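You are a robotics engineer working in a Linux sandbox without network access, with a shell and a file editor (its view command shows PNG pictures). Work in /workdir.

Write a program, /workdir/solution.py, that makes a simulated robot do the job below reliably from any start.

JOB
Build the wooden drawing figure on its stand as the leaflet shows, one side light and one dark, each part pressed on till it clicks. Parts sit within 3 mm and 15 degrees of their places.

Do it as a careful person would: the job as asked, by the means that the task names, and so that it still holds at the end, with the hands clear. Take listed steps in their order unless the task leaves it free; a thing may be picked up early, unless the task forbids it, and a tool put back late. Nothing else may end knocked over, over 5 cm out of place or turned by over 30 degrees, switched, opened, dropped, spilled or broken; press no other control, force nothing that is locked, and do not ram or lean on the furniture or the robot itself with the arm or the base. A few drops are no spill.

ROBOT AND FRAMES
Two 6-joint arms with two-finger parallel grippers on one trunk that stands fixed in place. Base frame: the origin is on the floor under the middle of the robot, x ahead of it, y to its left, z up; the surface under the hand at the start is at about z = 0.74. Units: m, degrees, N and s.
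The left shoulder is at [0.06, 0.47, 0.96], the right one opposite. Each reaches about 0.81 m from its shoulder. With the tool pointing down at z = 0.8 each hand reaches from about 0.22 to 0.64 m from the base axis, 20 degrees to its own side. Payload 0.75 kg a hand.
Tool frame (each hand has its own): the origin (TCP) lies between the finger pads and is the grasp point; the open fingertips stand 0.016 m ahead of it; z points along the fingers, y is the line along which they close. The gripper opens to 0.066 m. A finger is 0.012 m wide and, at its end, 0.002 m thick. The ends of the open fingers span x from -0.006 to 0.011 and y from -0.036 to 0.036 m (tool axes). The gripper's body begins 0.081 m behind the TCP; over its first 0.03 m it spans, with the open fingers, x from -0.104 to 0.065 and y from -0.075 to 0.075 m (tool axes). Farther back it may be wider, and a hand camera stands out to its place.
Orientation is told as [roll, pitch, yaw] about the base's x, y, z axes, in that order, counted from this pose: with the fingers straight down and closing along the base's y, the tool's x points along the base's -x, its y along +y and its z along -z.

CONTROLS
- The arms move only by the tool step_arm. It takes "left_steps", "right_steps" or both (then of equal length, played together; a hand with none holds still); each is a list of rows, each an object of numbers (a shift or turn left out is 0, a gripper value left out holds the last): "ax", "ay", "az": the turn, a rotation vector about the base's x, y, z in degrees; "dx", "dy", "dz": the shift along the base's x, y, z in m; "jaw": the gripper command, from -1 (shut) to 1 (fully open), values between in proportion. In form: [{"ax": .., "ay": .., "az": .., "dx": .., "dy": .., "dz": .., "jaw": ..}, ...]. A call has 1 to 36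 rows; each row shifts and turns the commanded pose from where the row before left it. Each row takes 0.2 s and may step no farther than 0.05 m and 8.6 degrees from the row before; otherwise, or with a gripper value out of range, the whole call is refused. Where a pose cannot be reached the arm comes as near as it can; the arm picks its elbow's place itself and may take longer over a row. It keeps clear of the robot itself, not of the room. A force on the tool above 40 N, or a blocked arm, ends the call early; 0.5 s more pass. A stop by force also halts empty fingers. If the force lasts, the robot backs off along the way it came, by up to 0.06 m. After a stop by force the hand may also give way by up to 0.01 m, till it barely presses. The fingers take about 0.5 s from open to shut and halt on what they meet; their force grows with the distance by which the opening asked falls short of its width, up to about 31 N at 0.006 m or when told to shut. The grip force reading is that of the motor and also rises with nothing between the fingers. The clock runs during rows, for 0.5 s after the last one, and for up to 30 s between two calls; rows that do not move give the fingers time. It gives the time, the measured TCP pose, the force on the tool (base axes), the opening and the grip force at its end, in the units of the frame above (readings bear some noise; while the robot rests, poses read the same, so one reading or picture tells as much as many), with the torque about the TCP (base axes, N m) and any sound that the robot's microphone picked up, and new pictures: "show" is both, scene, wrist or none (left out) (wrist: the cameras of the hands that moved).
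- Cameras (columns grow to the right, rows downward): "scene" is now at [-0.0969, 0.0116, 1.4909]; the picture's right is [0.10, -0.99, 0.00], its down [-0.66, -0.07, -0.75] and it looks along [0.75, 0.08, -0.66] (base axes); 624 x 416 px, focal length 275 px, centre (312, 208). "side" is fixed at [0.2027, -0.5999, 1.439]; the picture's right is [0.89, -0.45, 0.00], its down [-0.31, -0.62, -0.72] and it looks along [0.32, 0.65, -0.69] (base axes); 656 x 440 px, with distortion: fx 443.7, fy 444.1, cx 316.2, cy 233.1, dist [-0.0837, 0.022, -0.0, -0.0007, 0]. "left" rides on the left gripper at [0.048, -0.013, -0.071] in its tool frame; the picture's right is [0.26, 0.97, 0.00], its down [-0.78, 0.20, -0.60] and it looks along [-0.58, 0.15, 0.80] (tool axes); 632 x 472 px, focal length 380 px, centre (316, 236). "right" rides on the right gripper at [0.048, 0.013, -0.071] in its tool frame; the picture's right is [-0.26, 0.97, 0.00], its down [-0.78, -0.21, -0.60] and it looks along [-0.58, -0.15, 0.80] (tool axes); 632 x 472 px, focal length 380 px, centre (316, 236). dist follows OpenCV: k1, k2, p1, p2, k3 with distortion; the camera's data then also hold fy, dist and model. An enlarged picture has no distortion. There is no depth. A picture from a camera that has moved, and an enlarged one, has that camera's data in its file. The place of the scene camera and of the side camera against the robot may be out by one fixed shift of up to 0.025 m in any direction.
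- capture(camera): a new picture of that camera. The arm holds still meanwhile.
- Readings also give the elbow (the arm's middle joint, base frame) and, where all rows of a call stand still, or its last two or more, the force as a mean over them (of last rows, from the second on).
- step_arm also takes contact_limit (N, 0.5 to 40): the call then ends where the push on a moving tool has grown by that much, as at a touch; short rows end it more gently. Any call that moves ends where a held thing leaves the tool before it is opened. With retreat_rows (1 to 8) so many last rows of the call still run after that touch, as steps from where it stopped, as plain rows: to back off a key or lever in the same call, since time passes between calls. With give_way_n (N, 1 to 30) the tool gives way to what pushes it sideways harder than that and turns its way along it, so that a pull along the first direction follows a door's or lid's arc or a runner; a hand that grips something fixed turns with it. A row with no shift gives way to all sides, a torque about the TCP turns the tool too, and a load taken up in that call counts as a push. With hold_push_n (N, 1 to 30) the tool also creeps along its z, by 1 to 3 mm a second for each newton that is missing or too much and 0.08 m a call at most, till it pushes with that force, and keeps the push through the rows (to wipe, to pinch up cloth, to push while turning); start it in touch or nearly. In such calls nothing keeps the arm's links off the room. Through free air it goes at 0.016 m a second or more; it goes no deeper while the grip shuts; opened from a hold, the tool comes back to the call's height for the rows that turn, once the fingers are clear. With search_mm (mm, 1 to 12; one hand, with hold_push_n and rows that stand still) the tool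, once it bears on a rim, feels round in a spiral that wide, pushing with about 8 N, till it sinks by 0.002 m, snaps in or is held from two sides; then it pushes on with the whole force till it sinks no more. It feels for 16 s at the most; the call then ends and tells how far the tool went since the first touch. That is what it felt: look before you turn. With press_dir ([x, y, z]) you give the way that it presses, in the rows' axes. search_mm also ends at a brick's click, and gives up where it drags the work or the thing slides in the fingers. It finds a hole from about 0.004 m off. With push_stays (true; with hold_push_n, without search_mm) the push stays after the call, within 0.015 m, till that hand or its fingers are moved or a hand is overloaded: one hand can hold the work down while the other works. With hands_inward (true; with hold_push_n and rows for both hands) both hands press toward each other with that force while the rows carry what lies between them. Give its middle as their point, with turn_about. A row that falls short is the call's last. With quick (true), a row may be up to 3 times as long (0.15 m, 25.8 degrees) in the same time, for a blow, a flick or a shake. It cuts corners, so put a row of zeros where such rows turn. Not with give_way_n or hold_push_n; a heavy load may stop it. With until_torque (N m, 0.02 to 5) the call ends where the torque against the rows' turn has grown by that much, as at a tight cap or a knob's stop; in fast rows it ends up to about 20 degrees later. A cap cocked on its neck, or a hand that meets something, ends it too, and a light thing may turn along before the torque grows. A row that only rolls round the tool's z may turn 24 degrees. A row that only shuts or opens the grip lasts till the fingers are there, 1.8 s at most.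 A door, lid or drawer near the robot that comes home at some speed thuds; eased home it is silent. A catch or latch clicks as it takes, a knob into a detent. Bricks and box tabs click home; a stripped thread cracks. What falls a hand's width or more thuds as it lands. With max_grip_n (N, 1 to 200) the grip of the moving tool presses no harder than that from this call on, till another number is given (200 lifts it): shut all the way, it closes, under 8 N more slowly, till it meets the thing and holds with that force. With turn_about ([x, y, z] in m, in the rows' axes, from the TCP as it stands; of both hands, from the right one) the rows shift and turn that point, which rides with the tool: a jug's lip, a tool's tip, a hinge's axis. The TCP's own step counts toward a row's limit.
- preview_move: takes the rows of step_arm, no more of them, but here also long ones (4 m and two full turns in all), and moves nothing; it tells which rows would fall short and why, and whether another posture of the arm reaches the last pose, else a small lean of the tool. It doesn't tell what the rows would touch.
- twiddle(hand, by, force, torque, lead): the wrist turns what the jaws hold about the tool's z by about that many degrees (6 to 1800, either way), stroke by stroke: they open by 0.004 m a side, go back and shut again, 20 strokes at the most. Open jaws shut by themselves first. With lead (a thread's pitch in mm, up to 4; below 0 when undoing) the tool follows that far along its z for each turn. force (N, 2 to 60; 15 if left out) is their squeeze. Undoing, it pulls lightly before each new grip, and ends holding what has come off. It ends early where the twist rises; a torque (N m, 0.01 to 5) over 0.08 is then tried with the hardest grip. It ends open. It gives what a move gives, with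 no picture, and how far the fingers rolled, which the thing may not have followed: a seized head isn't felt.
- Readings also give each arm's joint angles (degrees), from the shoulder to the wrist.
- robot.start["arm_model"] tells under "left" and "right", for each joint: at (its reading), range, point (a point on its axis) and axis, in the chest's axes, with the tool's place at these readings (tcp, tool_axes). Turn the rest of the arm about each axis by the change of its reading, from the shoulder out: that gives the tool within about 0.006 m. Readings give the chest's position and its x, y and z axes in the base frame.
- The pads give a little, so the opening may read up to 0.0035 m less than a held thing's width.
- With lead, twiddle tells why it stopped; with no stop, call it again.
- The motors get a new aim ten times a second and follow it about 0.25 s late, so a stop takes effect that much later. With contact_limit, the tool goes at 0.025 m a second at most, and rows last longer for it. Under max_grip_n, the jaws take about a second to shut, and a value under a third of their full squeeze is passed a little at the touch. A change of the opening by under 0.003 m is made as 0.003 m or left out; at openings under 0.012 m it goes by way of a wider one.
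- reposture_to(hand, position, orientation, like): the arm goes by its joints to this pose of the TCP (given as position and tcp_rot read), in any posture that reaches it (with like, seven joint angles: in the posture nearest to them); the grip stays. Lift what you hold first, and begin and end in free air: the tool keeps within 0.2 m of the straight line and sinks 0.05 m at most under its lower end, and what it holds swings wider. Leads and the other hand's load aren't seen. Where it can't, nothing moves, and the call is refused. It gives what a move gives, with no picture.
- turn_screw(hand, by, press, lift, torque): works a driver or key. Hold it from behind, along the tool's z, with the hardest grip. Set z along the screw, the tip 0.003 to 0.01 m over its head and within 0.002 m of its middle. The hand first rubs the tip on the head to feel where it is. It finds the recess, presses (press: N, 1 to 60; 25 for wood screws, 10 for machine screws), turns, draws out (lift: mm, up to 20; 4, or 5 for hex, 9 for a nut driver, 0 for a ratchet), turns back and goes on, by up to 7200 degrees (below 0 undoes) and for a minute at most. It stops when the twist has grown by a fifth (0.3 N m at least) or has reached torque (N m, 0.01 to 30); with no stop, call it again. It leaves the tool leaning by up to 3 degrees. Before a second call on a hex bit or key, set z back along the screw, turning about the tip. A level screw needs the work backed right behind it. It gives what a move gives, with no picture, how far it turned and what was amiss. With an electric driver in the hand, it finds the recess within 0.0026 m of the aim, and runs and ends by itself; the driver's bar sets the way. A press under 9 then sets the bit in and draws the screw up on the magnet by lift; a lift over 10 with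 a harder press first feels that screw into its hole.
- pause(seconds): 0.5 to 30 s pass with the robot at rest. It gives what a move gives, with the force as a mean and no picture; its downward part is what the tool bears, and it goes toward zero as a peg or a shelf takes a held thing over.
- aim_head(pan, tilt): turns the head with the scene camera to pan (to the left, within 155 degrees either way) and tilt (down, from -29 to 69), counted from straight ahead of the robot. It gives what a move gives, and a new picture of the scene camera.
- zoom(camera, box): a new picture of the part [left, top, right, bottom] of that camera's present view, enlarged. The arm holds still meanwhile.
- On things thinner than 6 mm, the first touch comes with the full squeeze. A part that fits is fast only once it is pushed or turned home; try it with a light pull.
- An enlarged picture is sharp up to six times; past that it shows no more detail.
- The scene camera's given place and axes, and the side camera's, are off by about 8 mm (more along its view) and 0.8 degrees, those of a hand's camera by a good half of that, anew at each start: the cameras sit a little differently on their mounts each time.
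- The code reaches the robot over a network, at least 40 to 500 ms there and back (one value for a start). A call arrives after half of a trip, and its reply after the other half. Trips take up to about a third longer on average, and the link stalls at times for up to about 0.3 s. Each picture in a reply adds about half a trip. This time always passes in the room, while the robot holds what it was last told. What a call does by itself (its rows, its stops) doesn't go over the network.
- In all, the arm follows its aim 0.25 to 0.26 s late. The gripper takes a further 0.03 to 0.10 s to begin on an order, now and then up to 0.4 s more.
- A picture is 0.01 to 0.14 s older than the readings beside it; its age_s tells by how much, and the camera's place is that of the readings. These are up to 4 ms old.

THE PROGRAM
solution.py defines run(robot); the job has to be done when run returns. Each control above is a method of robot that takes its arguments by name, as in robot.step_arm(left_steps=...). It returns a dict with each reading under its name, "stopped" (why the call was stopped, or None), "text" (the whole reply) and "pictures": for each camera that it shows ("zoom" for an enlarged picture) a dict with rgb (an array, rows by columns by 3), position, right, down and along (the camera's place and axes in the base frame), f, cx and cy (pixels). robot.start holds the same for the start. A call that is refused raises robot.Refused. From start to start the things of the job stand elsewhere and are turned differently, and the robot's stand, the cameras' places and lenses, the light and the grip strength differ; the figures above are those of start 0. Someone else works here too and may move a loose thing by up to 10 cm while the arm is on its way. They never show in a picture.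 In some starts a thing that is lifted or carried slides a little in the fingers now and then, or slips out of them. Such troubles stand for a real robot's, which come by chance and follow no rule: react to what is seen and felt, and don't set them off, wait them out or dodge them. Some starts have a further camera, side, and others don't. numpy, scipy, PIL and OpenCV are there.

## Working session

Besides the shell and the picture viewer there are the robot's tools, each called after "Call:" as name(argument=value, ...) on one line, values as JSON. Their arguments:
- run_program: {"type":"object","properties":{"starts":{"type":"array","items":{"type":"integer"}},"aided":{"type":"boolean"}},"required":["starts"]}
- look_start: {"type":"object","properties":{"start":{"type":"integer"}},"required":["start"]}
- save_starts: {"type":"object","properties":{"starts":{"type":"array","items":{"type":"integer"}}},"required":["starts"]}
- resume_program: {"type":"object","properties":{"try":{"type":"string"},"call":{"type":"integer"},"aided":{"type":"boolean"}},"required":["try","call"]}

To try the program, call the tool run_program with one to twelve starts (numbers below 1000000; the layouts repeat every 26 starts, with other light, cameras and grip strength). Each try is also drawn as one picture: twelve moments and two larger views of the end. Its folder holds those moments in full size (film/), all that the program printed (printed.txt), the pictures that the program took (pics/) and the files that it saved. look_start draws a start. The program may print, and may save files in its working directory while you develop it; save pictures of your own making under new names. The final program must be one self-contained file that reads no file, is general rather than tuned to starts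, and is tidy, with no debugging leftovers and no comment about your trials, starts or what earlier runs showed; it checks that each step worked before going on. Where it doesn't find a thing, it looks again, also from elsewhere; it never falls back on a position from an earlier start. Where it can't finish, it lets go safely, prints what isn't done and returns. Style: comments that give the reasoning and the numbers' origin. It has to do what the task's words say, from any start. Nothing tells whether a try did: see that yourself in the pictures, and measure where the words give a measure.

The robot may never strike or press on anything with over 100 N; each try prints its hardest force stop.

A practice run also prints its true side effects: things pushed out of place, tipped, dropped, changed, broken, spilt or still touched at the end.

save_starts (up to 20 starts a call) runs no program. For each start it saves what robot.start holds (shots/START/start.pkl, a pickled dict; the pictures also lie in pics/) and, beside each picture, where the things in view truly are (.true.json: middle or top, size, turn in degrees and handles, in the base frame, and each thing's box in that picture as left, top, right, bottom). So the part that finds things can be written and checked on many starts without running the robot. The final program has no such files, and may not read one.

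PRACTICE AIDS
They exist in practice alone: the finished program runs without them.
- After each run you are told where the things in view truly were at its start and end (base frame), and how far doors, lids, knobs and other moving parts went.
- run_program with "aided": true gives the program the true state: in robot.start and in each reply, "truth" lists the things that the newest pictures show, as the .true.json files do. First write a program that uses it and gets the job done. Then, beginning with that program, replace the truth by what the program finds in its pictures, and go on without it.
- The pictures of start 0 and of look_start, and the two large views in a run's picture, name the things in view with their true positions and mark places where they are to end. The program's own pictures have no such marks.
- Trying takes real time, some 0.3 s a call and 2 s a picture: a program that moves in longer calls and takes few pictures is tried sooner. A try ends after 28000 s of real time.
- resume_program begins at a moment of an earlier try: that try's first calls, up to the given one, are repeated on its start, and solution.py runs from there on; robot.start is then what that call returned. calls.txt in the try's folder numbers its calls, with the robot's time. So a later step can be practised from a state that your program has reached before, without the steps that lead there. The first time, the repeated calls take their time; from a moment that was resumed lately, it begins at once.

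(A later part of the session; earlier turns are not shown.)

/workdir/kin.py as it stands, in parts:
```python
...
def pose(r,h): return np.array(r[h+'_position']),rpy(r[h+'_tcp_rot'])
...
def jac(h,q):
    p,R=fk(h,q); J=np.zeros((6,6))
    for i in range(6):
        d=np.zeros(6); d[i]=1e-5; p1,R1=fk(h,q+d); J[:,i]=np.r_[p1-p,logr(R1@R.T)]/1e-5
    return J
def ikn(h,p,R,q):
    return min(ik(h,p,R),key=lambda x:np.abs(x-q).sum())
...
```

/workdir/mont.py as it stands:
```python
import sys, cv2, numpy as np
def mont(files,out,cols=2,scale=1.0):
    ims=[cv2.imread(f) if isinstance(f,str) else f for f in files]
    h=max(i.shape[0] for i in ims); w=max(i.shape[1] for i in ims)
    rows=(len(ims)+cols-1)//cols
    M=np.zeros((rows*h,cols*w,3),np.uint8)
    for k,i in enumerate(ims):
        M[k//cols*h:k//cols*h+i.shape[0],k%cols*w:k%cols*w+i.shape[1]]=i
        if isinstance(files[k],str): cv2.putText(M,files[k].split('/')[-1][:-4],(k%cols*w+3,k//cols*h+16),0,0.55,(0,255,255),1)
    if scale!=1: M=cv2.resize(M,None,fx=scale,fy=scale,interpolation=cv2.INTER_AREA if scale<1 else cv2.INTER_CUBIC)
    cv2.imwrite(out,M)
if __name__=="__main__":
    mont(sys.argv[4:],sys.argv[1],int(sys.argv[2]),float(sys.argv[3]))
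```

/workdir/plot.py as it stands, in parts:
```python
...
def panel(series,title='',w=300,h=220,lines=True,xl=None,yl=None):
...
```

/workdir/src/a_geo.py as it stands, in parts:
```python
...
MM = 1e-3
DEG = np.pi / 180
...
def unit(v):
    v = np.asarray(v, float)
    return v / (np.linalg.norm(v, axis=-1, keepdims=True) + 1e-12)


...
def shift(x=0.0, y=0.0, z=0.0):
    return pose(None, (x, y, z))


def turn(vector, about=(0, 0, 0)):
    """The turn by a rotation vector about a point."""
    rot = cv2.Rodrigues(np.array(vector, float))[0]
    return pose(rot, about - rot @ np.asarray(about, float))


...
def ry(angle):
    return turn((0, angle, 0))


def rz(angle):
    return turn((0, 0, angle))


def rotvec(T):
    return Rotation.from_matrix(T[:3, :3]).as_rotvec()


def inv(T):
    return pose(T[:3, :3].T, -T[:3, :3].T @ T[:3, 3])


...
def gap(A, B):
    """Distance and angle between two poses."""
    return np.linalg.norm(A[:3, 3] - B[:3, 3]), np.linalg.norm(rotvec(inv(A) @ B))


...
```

```bash
cd /workdir && cat kin.py && cat shapes0.py && cat fingerfit.py && cat shapefit.py
```

```text
import numpy as np, pickle, time
from scipy.spatial.transform import Rotation as Rot
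np.set_printoptions(precision=4,suppress=True,linewidth=200)
def rv(v): return Rot.from_rotvec(v).as_matrix()
def logr(R): return Rot.from_matrix(R).as_rotvec()
R0=np.diag([-1.,1,-1])
def rpy(a): return Rot.from_euler('xyz',a,degrees=True).as_matrix()@R0
def Rz(a): return rv([0,0,a])
def Ry(a): return rv([0,a,0])
def Rx(a): return rv([a,0,0])
SH={'left':np.array([.06,.47,.96]),'right':np.array([.06,-.47,.96])}
SG={'left':-1,'right':1}
def fk(h,q):
    s=SG[h]; R=Rz(s*q[0])@Ry(q[1]); p=SH[h]+R@[.0595,0,.3]; R=R@Ry(q[2]); p=p+R@[0,0,.3]
    R=R@Rz(s*q[3])@Ry(q[4])@Rz(s*q[5]); return p+R@[0,0,.1998],R
def tool(az,pitch,roll=0):
    "tool pointing at azimuth az, pitch below the level, degrees"
    return Rz(np.radians(az))@Ry(np.radians(90+pitch))@Rz(np.radians(roll))
def pose(r,h): return np.array(r[h+'_position']),rpy(r[h+'_tcp_rot'])
def rows(p0,R0_,p1,R1,v=0.03,w=6,jaw=None):
    d=p1-p0; a=np.degrees(logr(R1@R0_.T)); n=max(1,int(np.ceil(max(np.linalg.norm(d)/v,np.linalg.norm(a)/w))))
    row=dict(zip(('dx','dy','dz','ax','ay','az'),map(float,np.r_[d,a]/n)))
    if jaw is not None: row['jaw']=jaw
    return [row]*n
class Rec:
    def __init__(s,robot): s.r=robot; s.log=[('start',{},robot.start)]; s.last=robot.start
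    def __getattr__(s,n):
        def f(**k):
            r=getattr(s.r,n)(**k); s.log.append((n,k,r))
            if 'left_position' in r: s.last=r
            return r
        return f
    def save(s): pickle.dump(s.log,open('log.pkl','wb'))
    def go(s,h,p,R,v=0.03,w=6,jaw=None,**k):
        rr=rows(*pose(s.last,h),np.array(p,float),R,v,w,jaw)
        while rr: r=s.step_arm(**{h+'_steps':rr[:36]},**k); rr=rr[36:]
        return r
def proj(p,X):
    d=np.array(X)-p["position"]; z=d@p["along"]
    return np.stack([p["cx"]+p["f"]*(d@p["right"])/z, p["cy"]+p["f"]*(d@p["down"])/z],-1)
LIM=np.radians([[-175,175],[-104,70],[2,178],[-175,175],[-105,126],[-175,175]])
def ik(h,p,R):
    "both wrist solutions"
    s=SG[h]; w=np.array(p)-R[:,2]*.1998-SH[h]; a=np.arctan2(w[1],w[0]); r=np.hypot(w[0],w[1]); d=np.hypot(r,w[2])
    L1=np.hypot(.0595,.3); L2=.3; b=np.arctan2(.0595,.3)
    c=(d*d-L1*L1-L2*L2)/(2*L1*L2)
    if abs(c)>1: return []
    e=np.arccos(c); q1=np.arctan2(r,w[2])-np.arctan2(L2*np.sin(e),L1+L2*np.cos(e))-b; q2=e+b
    M=(Rz(a)@Ry(q1+q2)).T@R; q4=np.arccos(np.clip(M[2,2],-1,1)); out=[]
    for g in (1,-1):
        out.append(np.array([s*a,q1,q2,s*np.arctan2(g*M[1,2],g*M[0,2]),g*q4,s*np.arctan2(g*M[2,1],-g*M[2,0])]))
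    return out
def jq(r,h): return np.radians(np.delete(r[h+'_joint angles'],2))
def jac(h,q):
    p,R=fk(h,q); J=np.zeros((6,6))
    for i in range(6):
        d=np.zeros(6); d[i]=1e-5; p1,R1=fk(h,q+d); J[:,i]=np.r_[p1-p,logr(R1@R.T)]/1e-5
    return J
def ikn(h,p,R,q):
    return min(ik(h,p,R),key=lambda x:np.abs(x-q).sum())
def jrow(h,qa,qb):
    return rows(*fk(h,qa),*fk(h,qb),v=9,w=999)[0]
def eul(R): return list(Rot.from_matrix(R@R0.T).as_euler('xyz',degrees=True))
def zoomat(b,cam,p,X,half):
    u,v=proj(p,X); w=half*p['f']/((np.array(X)-p['position'])@p['along']); H,W=p['rgb'].shape[:2]
    return b.zoom(camera=cam,box=[max(0,u-w),max(0,v-w*H/W),min(W,u+w),min(H,v+w*H/W)])['pictures']['zoom']
def mount(h):
    s=-SG[h]
    M=np.array([[.256*s,.9667,0],[-.7757,.2053*s,-.5968],[-.5769,.153*s,.8024]]).T
    U,_,V=np.linalg.svd(M); return np.array([.048,-.0127*s,-.0712]),U@V
def frame(z,x):
    z=np.array(z,float)/np.linalg.norm(z); x=np.array(x,float)-z*(z@x); x/=np.linalg.norm(x); return np.c_[x,np.cross(z,x),z]
def view_pose(h,X,d,dist,q0):
    t,M=mount(h); best=None; d=np.array(d,float)/np.linalg.norm(d)
    for a in np.radians(np.arange(0,360,10)):
        C=frame(d,[.3,.9,.1])@Rz(a)@Rx(-.12); R=C@M.T; p=np.array(X)-d*dist-R@t
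        low=min((p+R@v)[2] for v in ([0,.04,.016],[0,-.04,.016],[-.12,0,-.1],[.067,0,-.08],[0,.075,-.08],[0,-.075,-.08]))
        for q in ik(h,p,R):
            if (q<LIM[:,0]+.1).any() or (q>LIM[:,1]-.1).any() or low<.79 or q[2]<.5: continue
            c=np.abs(q-q0).sum()
            if best is None or c<best[0]: best=(c,p,R,q)
    return best
import numpy as np
# name -> list of (kind, material, params)
S=dict(
pin=[[0,2.3],[6.6,2.3],[8,1.3]],
shin_ball=[[0,5.4],[2,6.5],[4.7,7],[7.5,6.5],[9.6,5.4]], shin=[[9.6,5.4],[11,6],[30,7.9],[41,8.8],[51,8.3],[56,6.3]],
thigh_ball=[[0,6.2],[2.5,7.5],[5.5,8],[8.5,7.3],[11,5.8]], thigh=[[11,6.2],[12.5,7.7],[33,9.9],[45,11],[57,10.3],[62,8]],
upper_ball=[[0,6.5],[2.6,7.9],[5.3,8.3],[8.4,7.9],[10.8,6.5]], upper=[[10.8,7],[12,9.25],[43.6,7.3],[48,5.6]],
fore_ball=[[0,5.4],[2,6.4],[4.2,6.75],[6.7,6.3],[8.8,5.3]], fore=[[8.8,5.3],[10,6.6],[33.3,5.5],[36,4.3]],
hand_ball=[[0,5.3],[2,6.4],[4.5,6.8],[7.3,6.3],[9.5,5.2],[12,2.5]], hand=[[10,6.3],[16,9.1],[24,9.3],[32,7.2],[36,3.3]], hand_sq=[[55.,0]],
hips=[[0,29],[3,31],[11,31],[23,27],[33,20]], hips_sq=[[53.,0]],
waist=[[0,9.5],[3,11.5],[8,12.7],[13,11.5],[16,9.5]], chest=[[16,18],[20,21],[44,27],[56,28],[64,26.5]], chest_sq=[[59.,38]],
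shoulder=[[45,3],[47,7],[50,9.5],[55,10.5],[59,9.8],[61.5,8]],
neck=[[0,6],[2.3,7.2],[5,7.6],[8,7],[10,5.6]], head=[[9,5.5],[14,10],[22,13.6],[31,15],[38,13.5],[43,9.5],[46,3.5]],
sole=[[-12,6],[-7,9],[21,9],[30,6],[32,3]], foot_top=[[-10,4.5,16],[-6,7,16],[18,7,15],[28,4,12]], foot_side=[[1,13.5],[1,13.5],[1,12.5],[1,10],[1,10]],
disc=[[0,55],[18,55],[20,53]], rod=[[20,2.8],[160.5,2.8],[162,1.6]], leg=[[19.,0]],
prints=[[-11.7,6.5],[-6,9.4],[19,9.4],[29,6.3],[32.5,0]],
)
S={k:np.array(v,float) for k,v in S.items()}
def lathe(pr,sq=1,at=(0,0,0),n=40):
    a=np.arange(n)*2*np.pi/n
    return (np.stack([np.outer(pr[:,1],np.cos(a)),np.outer(pr[:,1],np.sin(a))*sq,np.outer(pr[:,0],a*0+1)],-1).reshape(-1,3)+at)*1e-3
def sym(yxz):
    v=np.array(yxz)[:,[1,0,2]]*[1,-1,1]; return np.r_[v,v*[-1,1,1]]*1e-3
def build(n,S):
    pin=lambda z,x=0:(lathe(S['pin'],at=(x,0,z),n=16),'metal'); w='dark' if 'dark' in n else 'light'
    for key,k in (('shin','shin'),('thigh','thigh'),('upper arm','upper'),('forearm','fore')):
        if key in n: return [(lathe(S[k+'_ball']),w),(lathe(S[k]),w),pin(S[k][-1,0])]
    if 'hand' in n: return [(lathe(S['hand_ball']),w),(lathe(S['hand'],S['hand_sq'][0,0]/100),w)]
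    if n=='hips': return [(lathe(S['hips'],S['hips_sq'][0,0]/100),w),pin(S['hips'][-1,0])]
    if n=='head': return [(lathe(S['neck']),w),(lathe(S['head']),w)]
    if n=='chest':
        x=S['chest_sq'][0,1]; z=S['shoulder'][-1,0]
        return [(lathe(S['waist']),w),(lathe(S['chest'],S['chest_sq'][0,0]/100),w),(lathe(S['shoulder'],at=(-x,0,0)),'light'),(lathe(S['shoulder'],at=(x,0,0)),'dark'),pin(S['chest'][-1,0]),pin(z,x),pin(z,-x)]
    if 'foot' in n:
        s=S['sole']; return [(np.r_[sym(np.c_[s,S['foot_side'][:,0]]),sym(np.c_[s,S['foot_side'][:,1]]),sym(np.c_[s*[.98,.92],np.zeros(5)]),sym(S['foot_top'])],w),pin(16)]
    x=S['leg'][0,0]; z=S['disc'][-1,0]; f=sym(np.c_[S['prints'],np.full(5,z+.1)])
    return [(lathe(S['disc'],n=64),w),(lathe(S['rod'],n=16),'metal'),pin(z,x),pin(z,-x),(f+[-x*1e-3,0,0],'cream'),(f+[x*1e-3,0,0],'dark')]
from shapefit import *
from kin import rpy,mount
from scipy.optimize import least_squares
def finger(p,g,s,L=.03):
    x0,w,kx1,kx2,y0,t,ki,ko,zt=p; V=[]
    for d in (0,L):
        for x in (x0+w+kx1*d,x0-w-kx2*d):
            for y in (y0+ki*d,y0+t+ko*d): V.append([x,s*(g/2+y),zt-d])
    return np.array(V)
D=[]
for s in list(range(20))+list(range(26,46)):
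    d=pickle.load(open(f'shots/{s}/start.pkl','rb'))
    for h in('left','right'): D.append((h,s,d['pictures'][h],d[h+'_finger_gap']))
for n,k,r in pickle.load(open('runs/008_start4/log.pkl','rb'))[1:]:
    if 'left' in r.get('pictures',{}): D.append(('left',4,r['pictures']['left'],r['left_finger_gap']))
p=np.array([0,.0055,.36,.36,0,.002,.15,.47,.016]); 
ims=[]
for h,s,pic,g in D[-5:]+D[:7]:
    v=View(pic); t,M=mount(h); v.T=pose(M,t); im=draw(v,[(finger(p,g,s),'x') for s in(1,-1)]); ims.append(np.clip(im[90:300,100:520]*1.6,0,255).astype(np.uint8))
mont(ims,'v/a.png',4)
exec(open('src/a_geo.py').read()); exec(open('src/c_vision.py').read())
import pickle,sys,os; from shapes0 import *; from mont import mont
np.set_printoptions(precision=2,suppress=True,linewidth=200)
def draw(v,pcs,extra=None):
    im=np.clip(v.rgb[:,:,::-1],0,255).astype(np.uint8).copy()
    X,u,n,st,_=outline(v,pcs,spacing=4)
    for p in u: cv2.circle(im,tuple(np.round(p*8).astype(int)),6,(255,255,0),-1,cv2.LINE_AA,3)
    return im
def fit1(v,pcs,T,sched=(30,30,20,12,8,5,3,3),s=(.01,.15)):
    c=np.vstack([p for p,_ in pcs]).mean(0); x=np.zeros(6)
    for reach in sched:
        X,u,n,st,_=outline(v,placed(pcs,T)); d,w=find_edges(v,u,n,st,reach); g=slopes(v,X,n); C=apply(T,c)
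        J=np.c_[g,np.cross(X-C,g)]; P=np.diag([1/s[0]**2]*3+[1/s[1]**2]*3); dx=np.zeros(6)
        for k in range(4):
            r=d-J@dx; W=w/(1+(r/(reach/3))**2)/(reach/2)**2
            dx=np.linalg.solve(J.T@(J*W[:,None])+P,J.T@(W*d)-P@x)
        x+=dx; T=shift(*dx[:3])@turn(dx[3:],C)@T
    return T,np.mean(w*np.exp(-.5*(d/1.5)**2))
def coarse(v,pcs,T):
    m=np.zeros((v.size[1]//4+80,v.size[0]//4+80),np.uint8)
    for p,s in placed(pcs,T):
        if s!='metal': cv2.fillConvexPoly(m,np.round(Hull(v,p,s).corners/4+40).astype(np.int32),1)
    t=(m*2.-cv2.dilate(m,np.ones((7,7)))).astype(np.float32); x,y,w,h=cv2.boundingRect(cv2.dilate(m,np.ones((7,7))))
    W=np.pad(cv2.resize(v.wood,None,fx=.25,fy=.25,interpolation=cv2.INTER_AREA),60)-.5
    r=cv2.matchTemplate(W,t[y:y+h,x:x+w],cv2.TM_CCORR); yy,xx=np.mgrid[:r.shape[0],:r.shape[1]]; r[np.hypot(xx-20-x,yy-20-y)>30]=-1e9
    j,i=np.unravel_index(r.argmax(),r.shape); z=v.project(T[:3,3])[1]
    return shift(*(v.T[:3,:2]@(np.array([i-20-x,j-20-y])*4*z/v.f)))@T
if __name__=="__main__":
  O=[]; ims=[]
  for st in (13,18):
    best={}
    for i,(n,h,d,t,pc,z,r) in enumerate(pickle.load(open(f'runs/009_start{st}/views.pkl','rb'))):
        v=View(z); pcs=build(n,S); P=np.vstack([p for p,_ in pcs]); c=(P.min(0)+P.max(0))/2; y=t['yaw']*DEG; ti=t['tilt']*DEG
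        if t['tilt']<20: C=[rz(y)]
        elif 'foot' in n: C=[rz(y+a)@ry(b) for a in np.arange(4)*np.pi/2 for b in (ti,-ti)]
        else: C=[rz(y+a)@rx(ti)@rz(b) for a in (0,np.pi) for b in ((0,np.pi) if n=='chest' else (0,))]
        if n in best: C=[best[n]]
        res=[]
        for R in C:
            T=pose(R[:3,:3],t['centre'])@shift(*-c); res.append(fit1(v,pcs,coarse(v,pcs,T),s=(.005,.1))+(R,T))
        T,sc,R,T0=max(res,key=lambda a:a[1]); best.setdefault(n,R)
        O.append((st,i,n,z,T,T0,t)); im=draw(v,placed(pcs,T)); cv2.putText(im,f'{st}:{i} {sc:.2f}',(5,35),0,1.3,(0,255,255),2); ims.append(im)
  pickle.dump(O,open('fits.pkl','wb')); mont(ims,'v/a.png',9,.32)
```

```bash
cd /workdir && python3 mont.py v/a.png 2 1.2 start0/pics/000_scene.png start0/pics/000_side.png start0/pics/000_left.png start0/pics/000_right.png; cat st.py; python3 - <<'E'
import pickle,numpy as np
np.set_printoptions(precision=2,suppress=True,linewidth=200)
S,f=pickle.load(open('ba.pkl','rb'))
for k in ('sole','foot_top','foot_side','prints','disc','rod','pin','chest_sq','hips_sq','hand_sq','leg'): print(k,S[k].tolist())
E
cat shots/0/pics/*scene*.true.json | head -c 2500
```

```text
import json,glob,pickle,numpy as np
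T={}
for s in range(20):
    th={}
    for f in glob.glob(f'shots/{s}/pics/*.true.json'):
        for t in json.load(open(f))['things']: th[t['name']]=t
    T[s]=th
if __name__=="__main__":
  names=list(json.load(open('shots/0/pics/000_scene.true.json'))['things'])
  for n in names:
    n=n['name']
    print(n, T[0][n]['size'])
    print('  ',' | '.join('%d:%.3f %.3f %.3f y%d t%d'%(s,*T[s][n]['centre'],T[s][n]['yaw'],T[s][n]['tilt']) for s in T if n in T[s]))
  print(set(k for s in T for k in T[s]))
  for s in range(20):
    d=pickle.load(open(f'shots/{s}/start.pkl','rb'))
    print(s,d['chest position'],[(c,p['rgb'].shape[:2],p['f'],np.round(p['position'],2).tolist() if c in('scene','side') else '') for c,p in d['pictures'].items()], d['arm_model']['left']['point'][1])
sole [[-11.993084023141709, 5.589682915817532], [-6.713100537321794, 8.306771190440838], [17.94830479734843, 9.088689223954708], [28.95848118765069, 6.204818107621111], [31.939231716640805, 0.6772942592529251]]
foot_top [[-9.722292870853064, 4.355513252531978, 16.078193194610513], [-5.446154379156932, 6.699861280984857, 15.9251080949352], [17.453346681378, 7.10534757746048, 14.12375228466126], [29.155790991002473, 3.7455982336591953, 11.701513005415169]]
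foot_side [[0.6660417633232878, 14.080018725384635], [1.1905363568020404, 13.868334848633296], [1.195855040011923, 11.821305583442225], [0.8824359401618356, 9.576343389546196], [0.9778171414935901, 9.117996214500351]]
prints [[-12.953048591396888, 6.45802788043969], [-6.280198845700509, 9.495468289560794], [18.16347865458869, 10.298694865464514], [30.030680171875797, 7.274114876598355], [33.4797042591549, 0.440114370266142]]
disc [[0.0, 55.0], [14.364321603973378, 55.0], [17.492823476615, 51.69507425581618]]
rod [[20.0, 2.5081327432850706], [159.920831774383, 2.465027093174365], [162.0, 1.6]]
pin [[0.0, 1.9714027721032235], [6.561418063003634, 1.9586682950367313], [8.012886859689461, 1.0321690304846698]]
chest_sq [[57.35307608835561, 38.48311139094769]]
hips_sq [[54.24304535002363, 0.0]]
hand_sq [[50.76280436206681, 0.0]]
leg [[19.011211813100118, 0.0]]
{"time_s": 0.0, "things": [{"name": "weighted figure stand", "centre": [0.429, 0.042, 0.83], "size": [0.11, 0.11, 0.162], "yaw": -4.0, "tilt": 0, "foot_top_z": [0.749, 0.911], "box": [299, 232, 334, 281]}, {"name": "light foot", "centre": [0.331, 0.053, 0.758], "size": [0.018, 0.044, 0.024], "yaw": 141.0, "tilt": 90, "foot_top_z": [0.748, 0.767], "box": [302, 285, 314, 299]}, {"name": "light shin", "centre": [0.421, 0.201, 0.757], "size": [0.018, 0.018, 0.064], "yaw": 92.0, "tilt": 87, "foot_top_z": [0.745, 0.77], "box": [262, 255, 272, 273]}, {"name": "light thigh", "centre": [0.516, 0.306, 0.759], "size": [0.022, 0.022, 0.07], "yaw": -137.0, "tilt": 86, "foot_top_z": [0.743, 0.775], "box": [233, 235, 254, 244]}, {"name": "dark foot", "centre": [0.402, -0.054, 0.758], "size": [0.018, 0.044, 0.024], "yaw": -41.0, "tilt": 90, "foot_top_z": [0.748, 0.767], "box": [342, 270, 354, 282]}, {"name": "dark shin", "centre": [0.375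, -0.212, 0.757], "size": [0.018, 0.018, 0.064], "yaw": 57.0, "tilt": 87, "foot_top_z": [0.745, 0.77], "box": [394, 278, 404, 296]}, {"name": "dark thigh", "centre": [0.362, -0.314, 0.75], "size": [0.022, 0.022, 0.07], "yaw": -137.0, "tilt": 86, "foot_top_z": [0.734, 0.766], "box": [427, 287, 440, 306]}, {"name": "hips", "centre": [0.59, 0.074, 0.756], "size": [0.062, 0.033, 0.041], "yaw": 18.0, "tilt": 103, "foot_top_z": [0.729, 0.783], "box": [304, 223, 317, 235]}, {"name": "chest", "centre": [0.585, -0.201, 0.76], "size": [0.097, 0.033, 0.072], "yaw": -49.0, "tilt": 76, "foot_top_z": [0.72, 0.8], "box": [378, 229, 401, 242]}, {"name": "head", "centre": [0.527, 0.24, 0.772], "size": [0.03, 0.03, 0.046], "yaw": -90.0, "tilt": 0, "foot_top_z": [0.749, 0.795], "box": [258, 229, 266, 241]}, {"name": "light upper arm", "centre": [0.341, 0.36, 0.748], "size": [0.019, 0.019, 0.056], "yaw": 51.0, "tilt": 93, "foot_top_z": [0.735, 0.761], "box": [202, 276, 218, 290]}, {"name": "light forearm", "centre": [0.477, 0.22, 0.755], "size": [0.014, 0.014, 0.044], "yaw": 61.0, "tilt": 92, "foot_top_z": [0.746, 0.764], "box": [260, 246, 269, 256]}, {"name": "light hand", "centre": [0.575, 0.325, 0.746], "size": [0.019, 0.014, 0.036], "yaw": 73.0, "tilt": 94, "foot_top_z": [0.735, 0.757]}, {"name": "dark upper arm", "centre": [0.457, -0.132, 0.757], "size": [0.019, 0.019, 0.056], "yaw": 116.0, "tilt": 93, "foot_top_z": [0.744, 0.77], "box": [364, 257, 378, 270]}, {"name": "dark forearm", "centre": [0.408, -0.161, 0.755], "size": [0.014, 0.014, 0.044], "yaw"
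```

View /workdir/v/a.png

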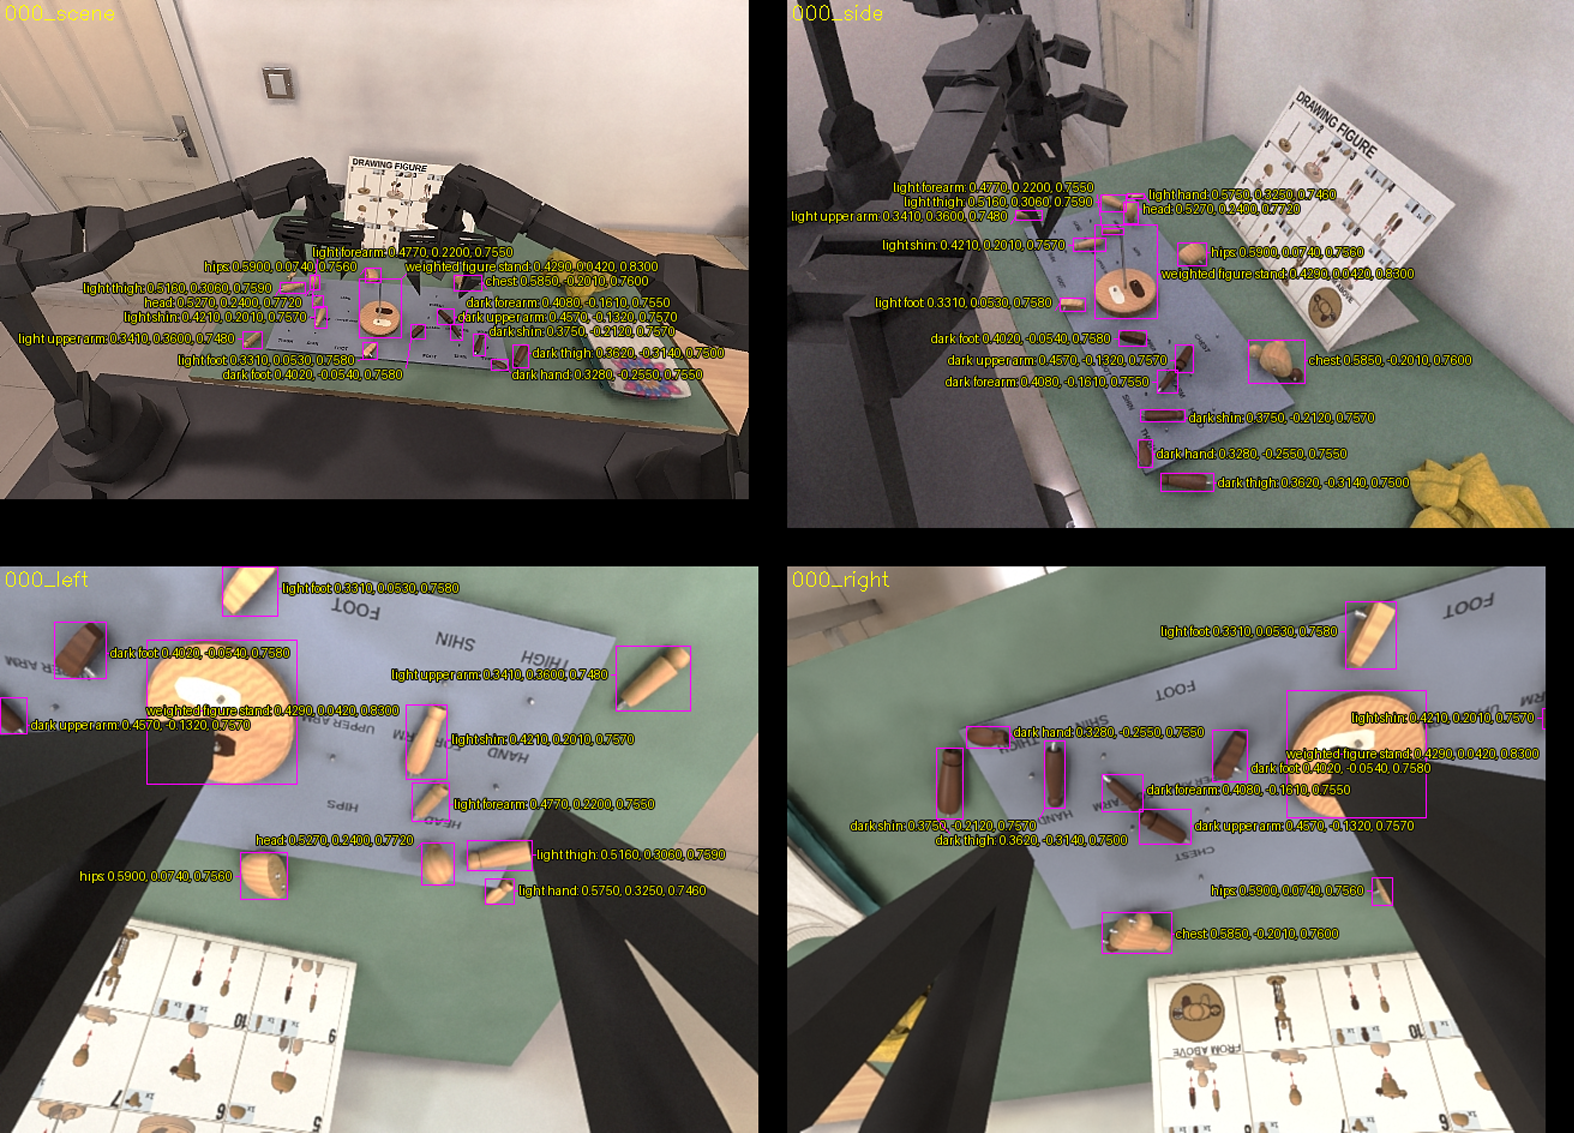

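```bash
cd /workdir && cat e3.py; cat a4.py; ls runs; python3 - <<'E'
import pickle
d=pickle.load(open('runs/007_start7/fr.pkl','rb')); print(len(d)); print(d[3])
E
```

```text
def run(robot):
    b=Rec(robot); h='left'
    b.go('right',[.2,-.45,1.1],tool(0,90))
    X=np.array([.33,.0,1.12])
    p=b.aim_head(pan=0,tilt=40)['pictures']['scene']
    d=X-p['position']; d/=np.linalg.norm(d); z=np.array([0,-1.,0]); z=z-d*(z@d); z/=np.linalg.norm(z)
    Ra=np.c_[np.cross(d,z),d,z]
    if Ra[2,0]>0: Ra=Ra@Rz(np.pi)
    for R in (Ra,Ra@Rz(np.pi/2),Ra@Rz(-np.pi/2)):
        b.reposture_to(hand=h,position=list(X),orientation=eul(R))
        for jaw in (1,-.4):
            r=b.step_arm(left_steps=[{'jaw':jaw}]*4)
            zoomat(b,'scene',p,X+[0,.09,0],.19); zoomat(b,'scene',p,X+[0,.035,0],.07)
    b.reposture_to(hand=h,position=[.35,.3,.9],orientation=eul(tool(-40,80)))
    for jaw in (1,.3,-.2,-.5,-1):
        r=b.step_arm(left_steps=[{'jaw':jaw}]*4,show='wrist'); print(jaw,r['left_finger_gap'])
    def st(rows,**kw):
        p0,R=pose(b.last,h); t0=b.last['time_s']
        r=b.step_arm(left_steps=rows,**kw); p,R1=pose(r,h)
        print(np.round((p-p0)*1000,1),np.round(np.degrees(logr(R1@R.T)),1),r['left_force'],r['left_joint angles'],round(r['time_s']-t0,1))
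    for name,rr,kw in (('tiny',[{'dx':1e-5}],{}),('tiny5',[{'dx':1e-5}]*5,{}),('.2mm',[{'dx':2e-4}],{}),('tinyrot',[{'az':1e-2}],{}),('therenback',[{'dx':1e-3},{'dx':-1e-3}],{}),('contact',[{'dx':1e-3},{'dx':-1e-3}],{'contact_limit':30})):
        print(name)
        for i in range(5): st(rr,**kw)
    b.save()
from kin import *; from mont import mont; import cv2
ims=[]
for st in (13,18):
    o=pickle.load(open(f'runs/009_start{st}/views.pkl','rb'))
    for i,(n,h,d,t,pc,z,r) in enumerate(o):
        im=z['rgb'][:,:,::-1].copy(); cv2.putText(im,f'{st}:{i} {n}',(5,35),0,1.3,(0,255,255),2); ims.append(im)
mont(ims,'v/a.png',8,0.36)
002_start1
003_start0
004_start10
004_start11
004_start12
004_start14
004_start16
004_start2
004_start5
004_start7
006_start4
007_start7
007_start8
008_start4
009_start13
009_start18
128
({'left': array([ 0.17874577,  0.10350804,  2.26636694,  1.43524788,  0.78839774,
       -2.11642407]), 'right': array([ 0.52821742,  0.20242045,  2.11564306,  1.59368448,  0.54373417,
       -2.00414427])}, 0.4, {'stopped': None, 'text': "time_s: 14.4\nleft_position: [0.4121, 0.2668, 0.9129]\nleft_tcp_rot: [-2.9, -53.9, -66.4]\nleft_force: [8.3, -0.5, -4.5]\nleft_mean force: [8.4, -0.23, -4.21]\nleft_moment: [0.04, -0.05, -0.19]\nleft_finger_gap: 0.0659\nleft_grasp_force: 0.1\nleft_joint angles: [9.9, 7.3, 0.0, 129.8, 81.3, 45.1, -121.5]\nleft_elbow: [0.1561, 0.453, 1.2501]\nright_position: [0.4118, -0.1474, 0.9119]\nright_tcp_rot: [3.5, -53.8, 65.6]\nright_force: [8.3, 3.4, -4.9]\nright_mean force: [8.28, 4.07, -4.76]\nright_moment: [0.07, -0.03, 0.14]\nright_finger_gap: 0.0659\nright_grasp_force: 0.1\nright_joint angles: [30.0, 13.2, 0.0, 120.8, 90.6, 31.3, -114.6]\nright_elbow: [0.1701, -0.407, 1.238]\nleft joints allow a turn about the tool's z of: [50.0, -290.0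]\nright joints allow a turn about the tool's z of: [290.0, -60.0]\nchest position: [0.0, 0.0001, 0.96]\nchest axes: [[1.0, 0.0, 0.0], [0.0, 1.0, 0.0], [0.0, 0.0, 1.0]]\nhead pan, tilt: [-24.8, 60.0]", 'time_s': 14.4, 'left_position': [0.4121, 0.2668, 0.9129], 'left_tcp_rot': [-2.9, -53.9, -66.4], 'left_force': [8.3, -0.5, -4.5], 'left_mean force': [8.4, -0.23, -4.21], 'left_moment': [0.04, -0.05, -0.19], 'left_finger_gap': 0.0659, 'left_grasp_force': 0.1, 'left_joint angles': [9.9, 7.3, 0.0, 129.8, 81.3, 45.1, -121.5], 'left_elbow': [0.1561, 0.453, 1.2501], 'right_position': [0.4118, -0.1474, 0.9119], 'right_tcp_rot': [3.5, -53.8, 65.6], 'right_force': [8.3, 3.4, -4.9], 'right_mean force': [8.28, 4.07, -4.76], 'right_moment': [0.07, -0.03, 0.14], 'right_finger_gap': 0.0659, 'right_grasp_force': 0.1, 'right_joint angles': [30.0, 13.2, 0.0, 120.8, 90.6, 31.3, -114.6], 'right_elbow': [0.1701, -0.407, 1.238], "left joints allow a turn about the tool's z of": [50.0, -290.0], "right joints allow a turn about the tool's z of": [290.0, -60.0], 'chest position': [0.0, 0.0001, 0.96], 'chest axes': [[1.0, 0.0, 0.0], [0.0, 1.0, 0.0], [0.0, 0.0, 1.0]], 'head pan, tilt': [-24.8, 60.0], 'pictures': {}})
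```

```bash
cd /workdir && cat e2.py; cat > /tmp/k.py <<'E'
import sys; sys.path.insert(0,'/workdir')
from kin import *; from plot import panel; from mont import mont
P=[]
for st in (7,8):
  d=pickle.load(open(f'runs/007_start{st}/fr.pkl','rb'))
  for h in('left','right'):
    L=[];Tq=[]
    for qa,_,r in d:
        q=ikn(h,*pose(r,h),qa[h]); f=np.r_[r.get(h+'_mean force',r[h+'_force']),r[h+'_moment']]
        L.append(qa[h]-q); Tq.append(jac(h,q).T@f)
    L=np.array(L);Tq=np.array(Tq)
    print(st,h,[np.round(np.polyfit(L[:,i],Tq[:,i],1),2).tolist() for i in range(6)], np.round(Tq.std(0),2))
    if h=='left': P+=[panel([(np.degrees(L[:,i]),Tq[:,i])],f'j{i}') for i in range(6)]
mont(P,'v/a.png',6,.6)
E
python3 /tmp/k.py; cat plot.py | head -20
```

```text
def run(robot):
    b=Rec(robot); out=[]
    for (pl,az,pi) in (([.42,.15,.92],-70,35),([.35,.25,.85],-40,90),([.42,.12,1.12],-90,20),([.6,.15,.85],-30,45)):
        q={}
        for h,s in (('left',1),('right',-1)):
            p=np.array(pl)*[1,s,1]; R=tool(az*s,pi)
            if s==1 and pl[2]<1: p[1]+=.12
            rot=Rot.from_matrix(R@R0.T).as_euler('xyz',degrees=True)
            b.go(h,p+[0,0,.05],R)
            r=b.reposture_to(hand=h,position=list(p),orientation=list(rot))
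            q[h]=ikn(h,p,R,jq(r,h)); print(h,np.degrees(q[h]),np.degrees(jq(r,h)-q[h]))
        sg=np.array([1,-1,1,1,-1,1])
        for d in [.4]*6+[0]+[-.4]*12+[0]+[.4]*9+[-3,3,-1.2]:
            k={}
            for h in q:
                qn=q[h]+np.radians(d)*sg; k[h+'_steps']=[jrow(h,q[h],qn),{},{}]; q[h]=qn
            r=b.step_arm(**k)
            out.append((dict(q),d,r))
    pickle.dump(out,open('fr.pkl','wb'))
7 left [[-197.14, -0.02], [-86.42, -0.99], [-190.59, -1.55], [0.52, -0.06], [103.68, -0.12], [-2.32, -0.02]] [1.28 1.13 1.81 0.3  1.27 0.12]
7 right [[-176.03, -0.03], [-42.99, -0.3], [-200.78, -1.78], [-1.03, -0.04], [144.18, -0.03], [-1.53, -0.01]] [1.18 0.74 2.32 0.34 1.39 0.12]
8 left [[-159.73, -0.05], [-75.18, -0.8], [-201.23, -1.51], [-0.52, -0.03], [152.63, -0.2], [-3.79, -0.0]] [1.21 0.96 1.75 0.28 1.18 0.13]
8 right [[-163.4, -0.08], [-59.94, -0.63], [-199.99, -1.57], [-2.52, -0.02], [97.97, -0.08], [-4.79, -0.01]] [1.09 0.87 2.02 0.28 1.3  0.14]
import cv2,numpy as np
COL=[(200,0,0),(0,0,220),(0,150,0),(0,140,220),(160,0,160),(120,120,0),(0,0,0),(130,130,130)]
def panel(series,title='',w=300,h=220,lines=True,xl=None,yl=None):
    im=np.full((h,w,3),255,np.uint8)
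    X=np.concatenate([np.asarray(s[0],float) for s in series]);Y=np.concatenate([np.asarray(s[1],float) for s in series])
    x0,x1=xl or (X.min(),X.max()+1e-9);y0,y1=yl or (Y.min(),Y.max()+1e-9)
    f=lambda x,y:(int(8+(x-x0)/(x1-x0)*(w-16)),int(h-8-(y-y0)/(y1-y0)*(h-40)))
    cv2.line(im,f(x0,0),f(x1,0),(210,210,210));cv2.line(im,f(0,y0),f(0,y1),(210,210,210))
    for k,(x,y) in enumerate(series):
        P=[f(a,b) for a,b in zip(x,y)]
        for i,p in enumerate(P):
            cv2.circle(im,p,1,COL[k%8],-1)
            if lines and i: cv2.line(im,P[i-1],p,COL[k%8],1,cv2.LINE_AA)
    cv2.putText(im,title,(3,12),0,.4,(0,0,0));cv2.putText(im,'x %.3g..%.3g y %.3g..%.3g'%(x0,x1,y0,y1),(3,26),0,.4,(0,0,0))
    cv2.rectangle(im,(0,0),(w-1,h-1),(0,0,0)); return im
```

View /workdir/v/a.png

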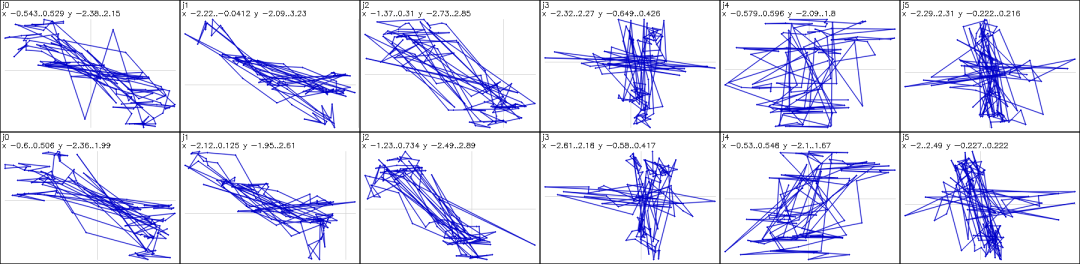

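```bash
cd /workdir && cat > src/d_arm.py <<'E'
# ---------------------------------------------------------------------------
# The arms
# ---------------------------------------------------------------------------

# Link lengths, from robot.start["arm_model"]: elbow offset, upper arm, forearm, wrist to TCP.
ELBOW, UPPER, FORE, HAND = 0.0595, 0.3, 0.3, 0.1998
# Joint ranges less a margin. The wrist always bends the same way and the elbow never straightens,
# so that no path crosses a singular posture.
RANGES = np.radians([[-168, 168], [-95, 66], [27, 173], [-166, 166], [12, 121], [-166, 166]])
STROKE = 0.066


def axis_turns(axis, angles):
    """Rotation matrices about the y (1) or z (2) axis."""
    i, j = (axis + 1) % 3, (axis + 2) % 3
    out = np.zeros(np.shape(angles) + (3, 3))
    out[..., axis, axis] = 1
    out[..., i, i] = out[..., j, j] = np.cos(angles)
    out[..., j, i] = np.sin(angles)
    out[..., i, j] = -np.sin(angles)
    return out


class Arm:
    """One arm. Its commanded pose is tracked as joint angles (aim), beside the read ones (q)."""

    def __init__(self, robot, name):
        self.robot, self.name = robot, name
        self.side = 1 if name == "left" else -1
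        self.shoulder = np.add(robot.start["chest position"], robot.start["arm_model"][name]["point"][1])
        self.note(robot.start)
        self.aim = self.q
        self.trim = np.zeros((6, 3))

    def note(self, reply):
        """Takes over this arm's readings."""
        key = self.name + "_"
        rot = Rotation.from_euler("xyz", reply[key + "tcp_rot"], degrees=True).as_matrix() * [-1, 1, -1]
        self.T = pose(rot, reply[key + "position"])
        self.q = self.joints(self.T, anyhow=True)
        self.opening = reply[key + "finger_gap"]
        self.force = np.array(reply.get(key + "mean force", reply[key + "force"]))
        return reply

    def links(self, q):
        """The elbows, wrists and tool poses at these joint angles."""
        q = np.moveaxis(np.asarray(q), -1, 0)
        rot = axis_turns(2, -self.side * q[0]) @ axis_turns(1, q[1])
        elbow = self.shoulder + rot @ [ELBOW, 0, UPPER]
        rot = rot @ axis_turns(1, q[2])
        wrist = elbow + rot[..., 2] * FORE
        rot = rot @ axis_turns(2, -self.side * q[3]) @ axis_turns(1, q[4]) @ axis_turns(2, -self.side * q[5])
        T = np.zeros(q.shape[1:] + (4, 4))
        T[..., :3, :3], T[..., :3, 3], T[..., 3, 3] = rot, wrist + rot[..., 2] * HAND, 1
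        return elbow, wrist, T

    def tool(self, q):
        return self.links(q)[2]

    def joints(self, T, anyhow=False):
        """The joint angles for tool poses; NaN where they are out of range."""
        x, y, z = np.moveaxis(T[..., :3, 3] - HAND * T[..., :3, 2] - self.shoulder, -1, 0)
        upper, kink = np.hypot(ELBOW, UPPER), np.arctan2(ELBOW, UPPER)
        bend = np.arccos(np.clip((x * x + y * y + z * z - upper ** 2 - FORE ** 2) / (2 * upper * FORE), -1, 1))
        heading = np.arctan2(y, x)
        lift = np.arctan2(np.hypot(x, y), z) - np.arctan2(FORE * np.sin(bend), upper + FORE * np.cos(bend)) - kink
        rest = axis_turns(1, -lift - bend - kink) @ axis_turns(2, -heading) @ T[..., :3, :3]
        q = np.stack([-self.side * heading, lift, bend + kink,
                      -self.side * np.arctan2(rest[..., 1, 2], rest[..., 0, 2]),
                      np.arccos(np.clip(rest[..., 2, 2], -1, 1)),
                      -self.side * np.arctan2(rest[..., 2, 1], -rest[..., 2, 0])], -1)
        inside = ((q >= RANGES[:, 0]) & (q <= RANGES[:, 1])).all(-1, keepdims=True)
        return q if anyhow else np.where(inside, q, np.nan)

    def jacobian(self, q):
        """The tool's shift and turn for each radian of each joint."""
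        T = self.tool(q)
        near = self.tool(q + np.eye(6) * 1e-5)
        return np.array([np.r_[N[:3, 3] - T[:3, 3], rotvec(N @ inv(T))] for N in near]).T / 1e-5

    def lag(self, q, way):
        """How far the command has to lead each joint that comes to rest at q, going this way (-1, 0, 1).

        Gravity sags shoulder and elbow, and friction grows with the same load (both measured by
        stepping the joints to and fro).
        """
        elbow, wrist, T = self.links(q)
        out = unit((wrist - self.shoulder) * [1, 1, 0])
        reach = (0.7 * wrist + 0.3 * T[:3, 3] - self.shoulder) @ out
        fore = (0.7 * wrist + 0.3 * T[:3, 3] - elbow) @ out
        sag = np.array([0, -2.35 * reach, -1.9 * fore, 0, 0, 0])
        play = np.array([0.25, 0.1 + 1.35 * reach, 0.2 + 1.1 * fore, 0.17, 0.13, 0.23])
        return (sag + way * play) * DEG

    def rows(self, path, pace):
        """Rows that take the command along straight lines in joint space."""
        out = []
        for q0, q1 in zip([self.aim] + path, path):
            probe = self.tool(np.linspace(q0, q1, 9))
            far, turned = 8 * np.max([gap(A, B) for A, B in zip(probe, probe[1:])], axis=0)
            count = int(max(far / 0.04, max(turned, np.abs(q1 - q0).max()) / (7 * DEG)) / pace) + 1
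            poses = self.tool(np.linspace(q0, q1, count + 1))
            for A, B in zip(poses, poses[1:]):
                step = np.r_[B[:3, 3] - A[:3, 3], rotvec(B @ inv(A)) / DEG]
                out.append(dict(zip(("dx", "dy", "dz", "ax", "ay", "az"), step.tolist())))
        return out

    def step(self, rows, **options):
        return self.note(self.robot.step_arm(**{self.name + "_steps": rows}, **options))

    def drive(self, path, pace=1.0, **options):
        """Takes the command through these joint angles. Gives the last reply."""
        rows = self.rows(list(path), pace)
        self.aim = path[-1]
        while True:
            reply = self.step(rows[:36], **options)
            rows = rows[36:]
            if reply["stopped"]:
                self.aim = self.q + self.lag(self.q, 0)
            if reply["stopped"] or not rows:
                return reply

    def anchor(self, q):
        """Sets the command to q outright. Needed after calls that move it by themselves; in free air only."""
        T = self.tool(q)
        rot = Rotation.from_matrix(T[:3, :3] * [-1, 1, -1]).as_euler("xyz", degrees=True)
        self.note(self.robot.reposture_to(hand=self.name, position=T[:3, 3].tolist(), orientation=rot.tolist(),
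                                          like=np.insert(q / DEG, 2, 0).tolist()))
        self.aim = q

    def settle(self, T, within=1.0 * MM, tries=5, pace=0.4):
        """Brings the read pose to T, leading each joint by its lag and learning what is left over."""
        goal = self.joints(T, anyhow=True)
        for _ in range(tries):
            far, turned = gap(self.T, T)
            if far < within and turned < within * 12:
                return True
            miss = goal - self.q
            way = (np.sign(miss) * (np.abs(miss) > 0.04 * DEG)).astype(int)
            aim = np.where(way, goal, self.q) + self.lag(goal, way) + self.trim[range(6), way] * np.abs(way)
            if self.drive([aim], pace)["stopped"]:
                return False
            self.trim[range(6), way] += 0.6 * np.clip(goal - self.q, -0.3 * DEG, 0.3 * DEG)
            self.trim = np.clip(self.trim, -0.5 * DEG, 0.5 * DEG)
        return gap(self.T, T)[0] < within

    def jaws(self, opening, **options):
        return self.step([{"jaw": float(np.clip(2 * opening / STROKE - 1, -1, 1))}], **options)


E
cat > e5.py <<'E'
def run(robot):
    np.set_printoptions(precision=4,suppress=True,linewidth=200)
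    L,R=Arm(robot,'left'),Arm(robot,'right')
    t={x['name']:x for x in robot.start['truth']}['weighted figure stand']; print(t, L.shoulder)
    def tl(az,pitch,at): return shift(*at)@rz(az*DEG)@ry((90+pitch)*DEG)
    R.anchor(R.joints(tl(0,90,(.2,-.5,1.1))))
    c=np.array(t['centre']); T=tl(-50,55,c+[0,0,.06])
    L.anchor(L.joints(shift(0,0,.08)@T))
    print(L.settle(shift(0,0,.06)@T),gap(L.T,shift(0,0,.06)@T))
    print(L.settle(T),gap(L.T,T),L.force)
    r=L.jaws(0,show='both'); print(r['text'])
    r=L.drive([L.joints(shift(0,0,.05)@T)],.3,show='scene'); print(r['stopped'],L.T[:3,3]-T[:3,3],L.force,[x for x in r['truth'] if 'stand' in x['name']])
    T2=shift(-.06,0,.05)@turn((0,0,-50*DEG),T[:3,3])@T
    r=L.drive([L.joints(T2)],.5,show='scene'); print(r['stopped'],L.T[:3,3]-T2[:3,3],L.force,[x for x in r['truth'] if 'stand' in x['name']])
    r=L.drive([L.joints(shift(0,0,-.045)@T2)],.2,show='scene'); print(r['stopped'],L.T[:3,3]-T2[:3,3],L.force,[x for x in r['truth'] if 'stand' in x['name']])
    L.jaws(.066)
    L.drive([L.joints(shift(0,0,.05)@T2)])
E
cat src/a_geo.py src/d_arm.py e5.py > solution.py; python3 -c "
import pickle; d=pickle.load(open('shots/4/start.pkl','rb')); print(d['arm_model']['left'])"
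```

```text
{'at': [15.1, 1.3, 0.0, 100.75, -0.06, 79.21, 15.0], 'range': [[-175.0, 175.0], [-104.0, 70.0], [0.0, 0.0], [2.0, 178.0], [-175.0, 175.0], [-105.0, 126.0], [-175.0, 175.0]], 'point': [[0.06, 0.47, -0.048], [0.06, 0.47, 0.0], [0.06, 0.47, 0.0], [0.1241, 0.4527, 0.2986], [0.3129, 0.4018, 0.2568], [0.4073, 0.3763, 0.2359], [0.4051, 0.377, 0.1312]], 'axis': [[0.0, 0.0, -1.0], [0.2605, 0.9655, 0.0], [0.0, 0.0, 0.0], [0.2605, 0.9655, 0.0], [-0.9442, 0.2548, 0.2088], [0.2607, 0.9654, 0.001], [0.021, -0.0067, 0.9998]], 'slides': [False, False, False, False, False, False, False], 'tcp': [0.4032, 0.3776, 0.0362], 'tool_axes': [[-0.9998, 0.0011, 0.0202], [0.0012, 1.0, 0.0067], [-0.0202, 0.0067, -0.9998]]}
```

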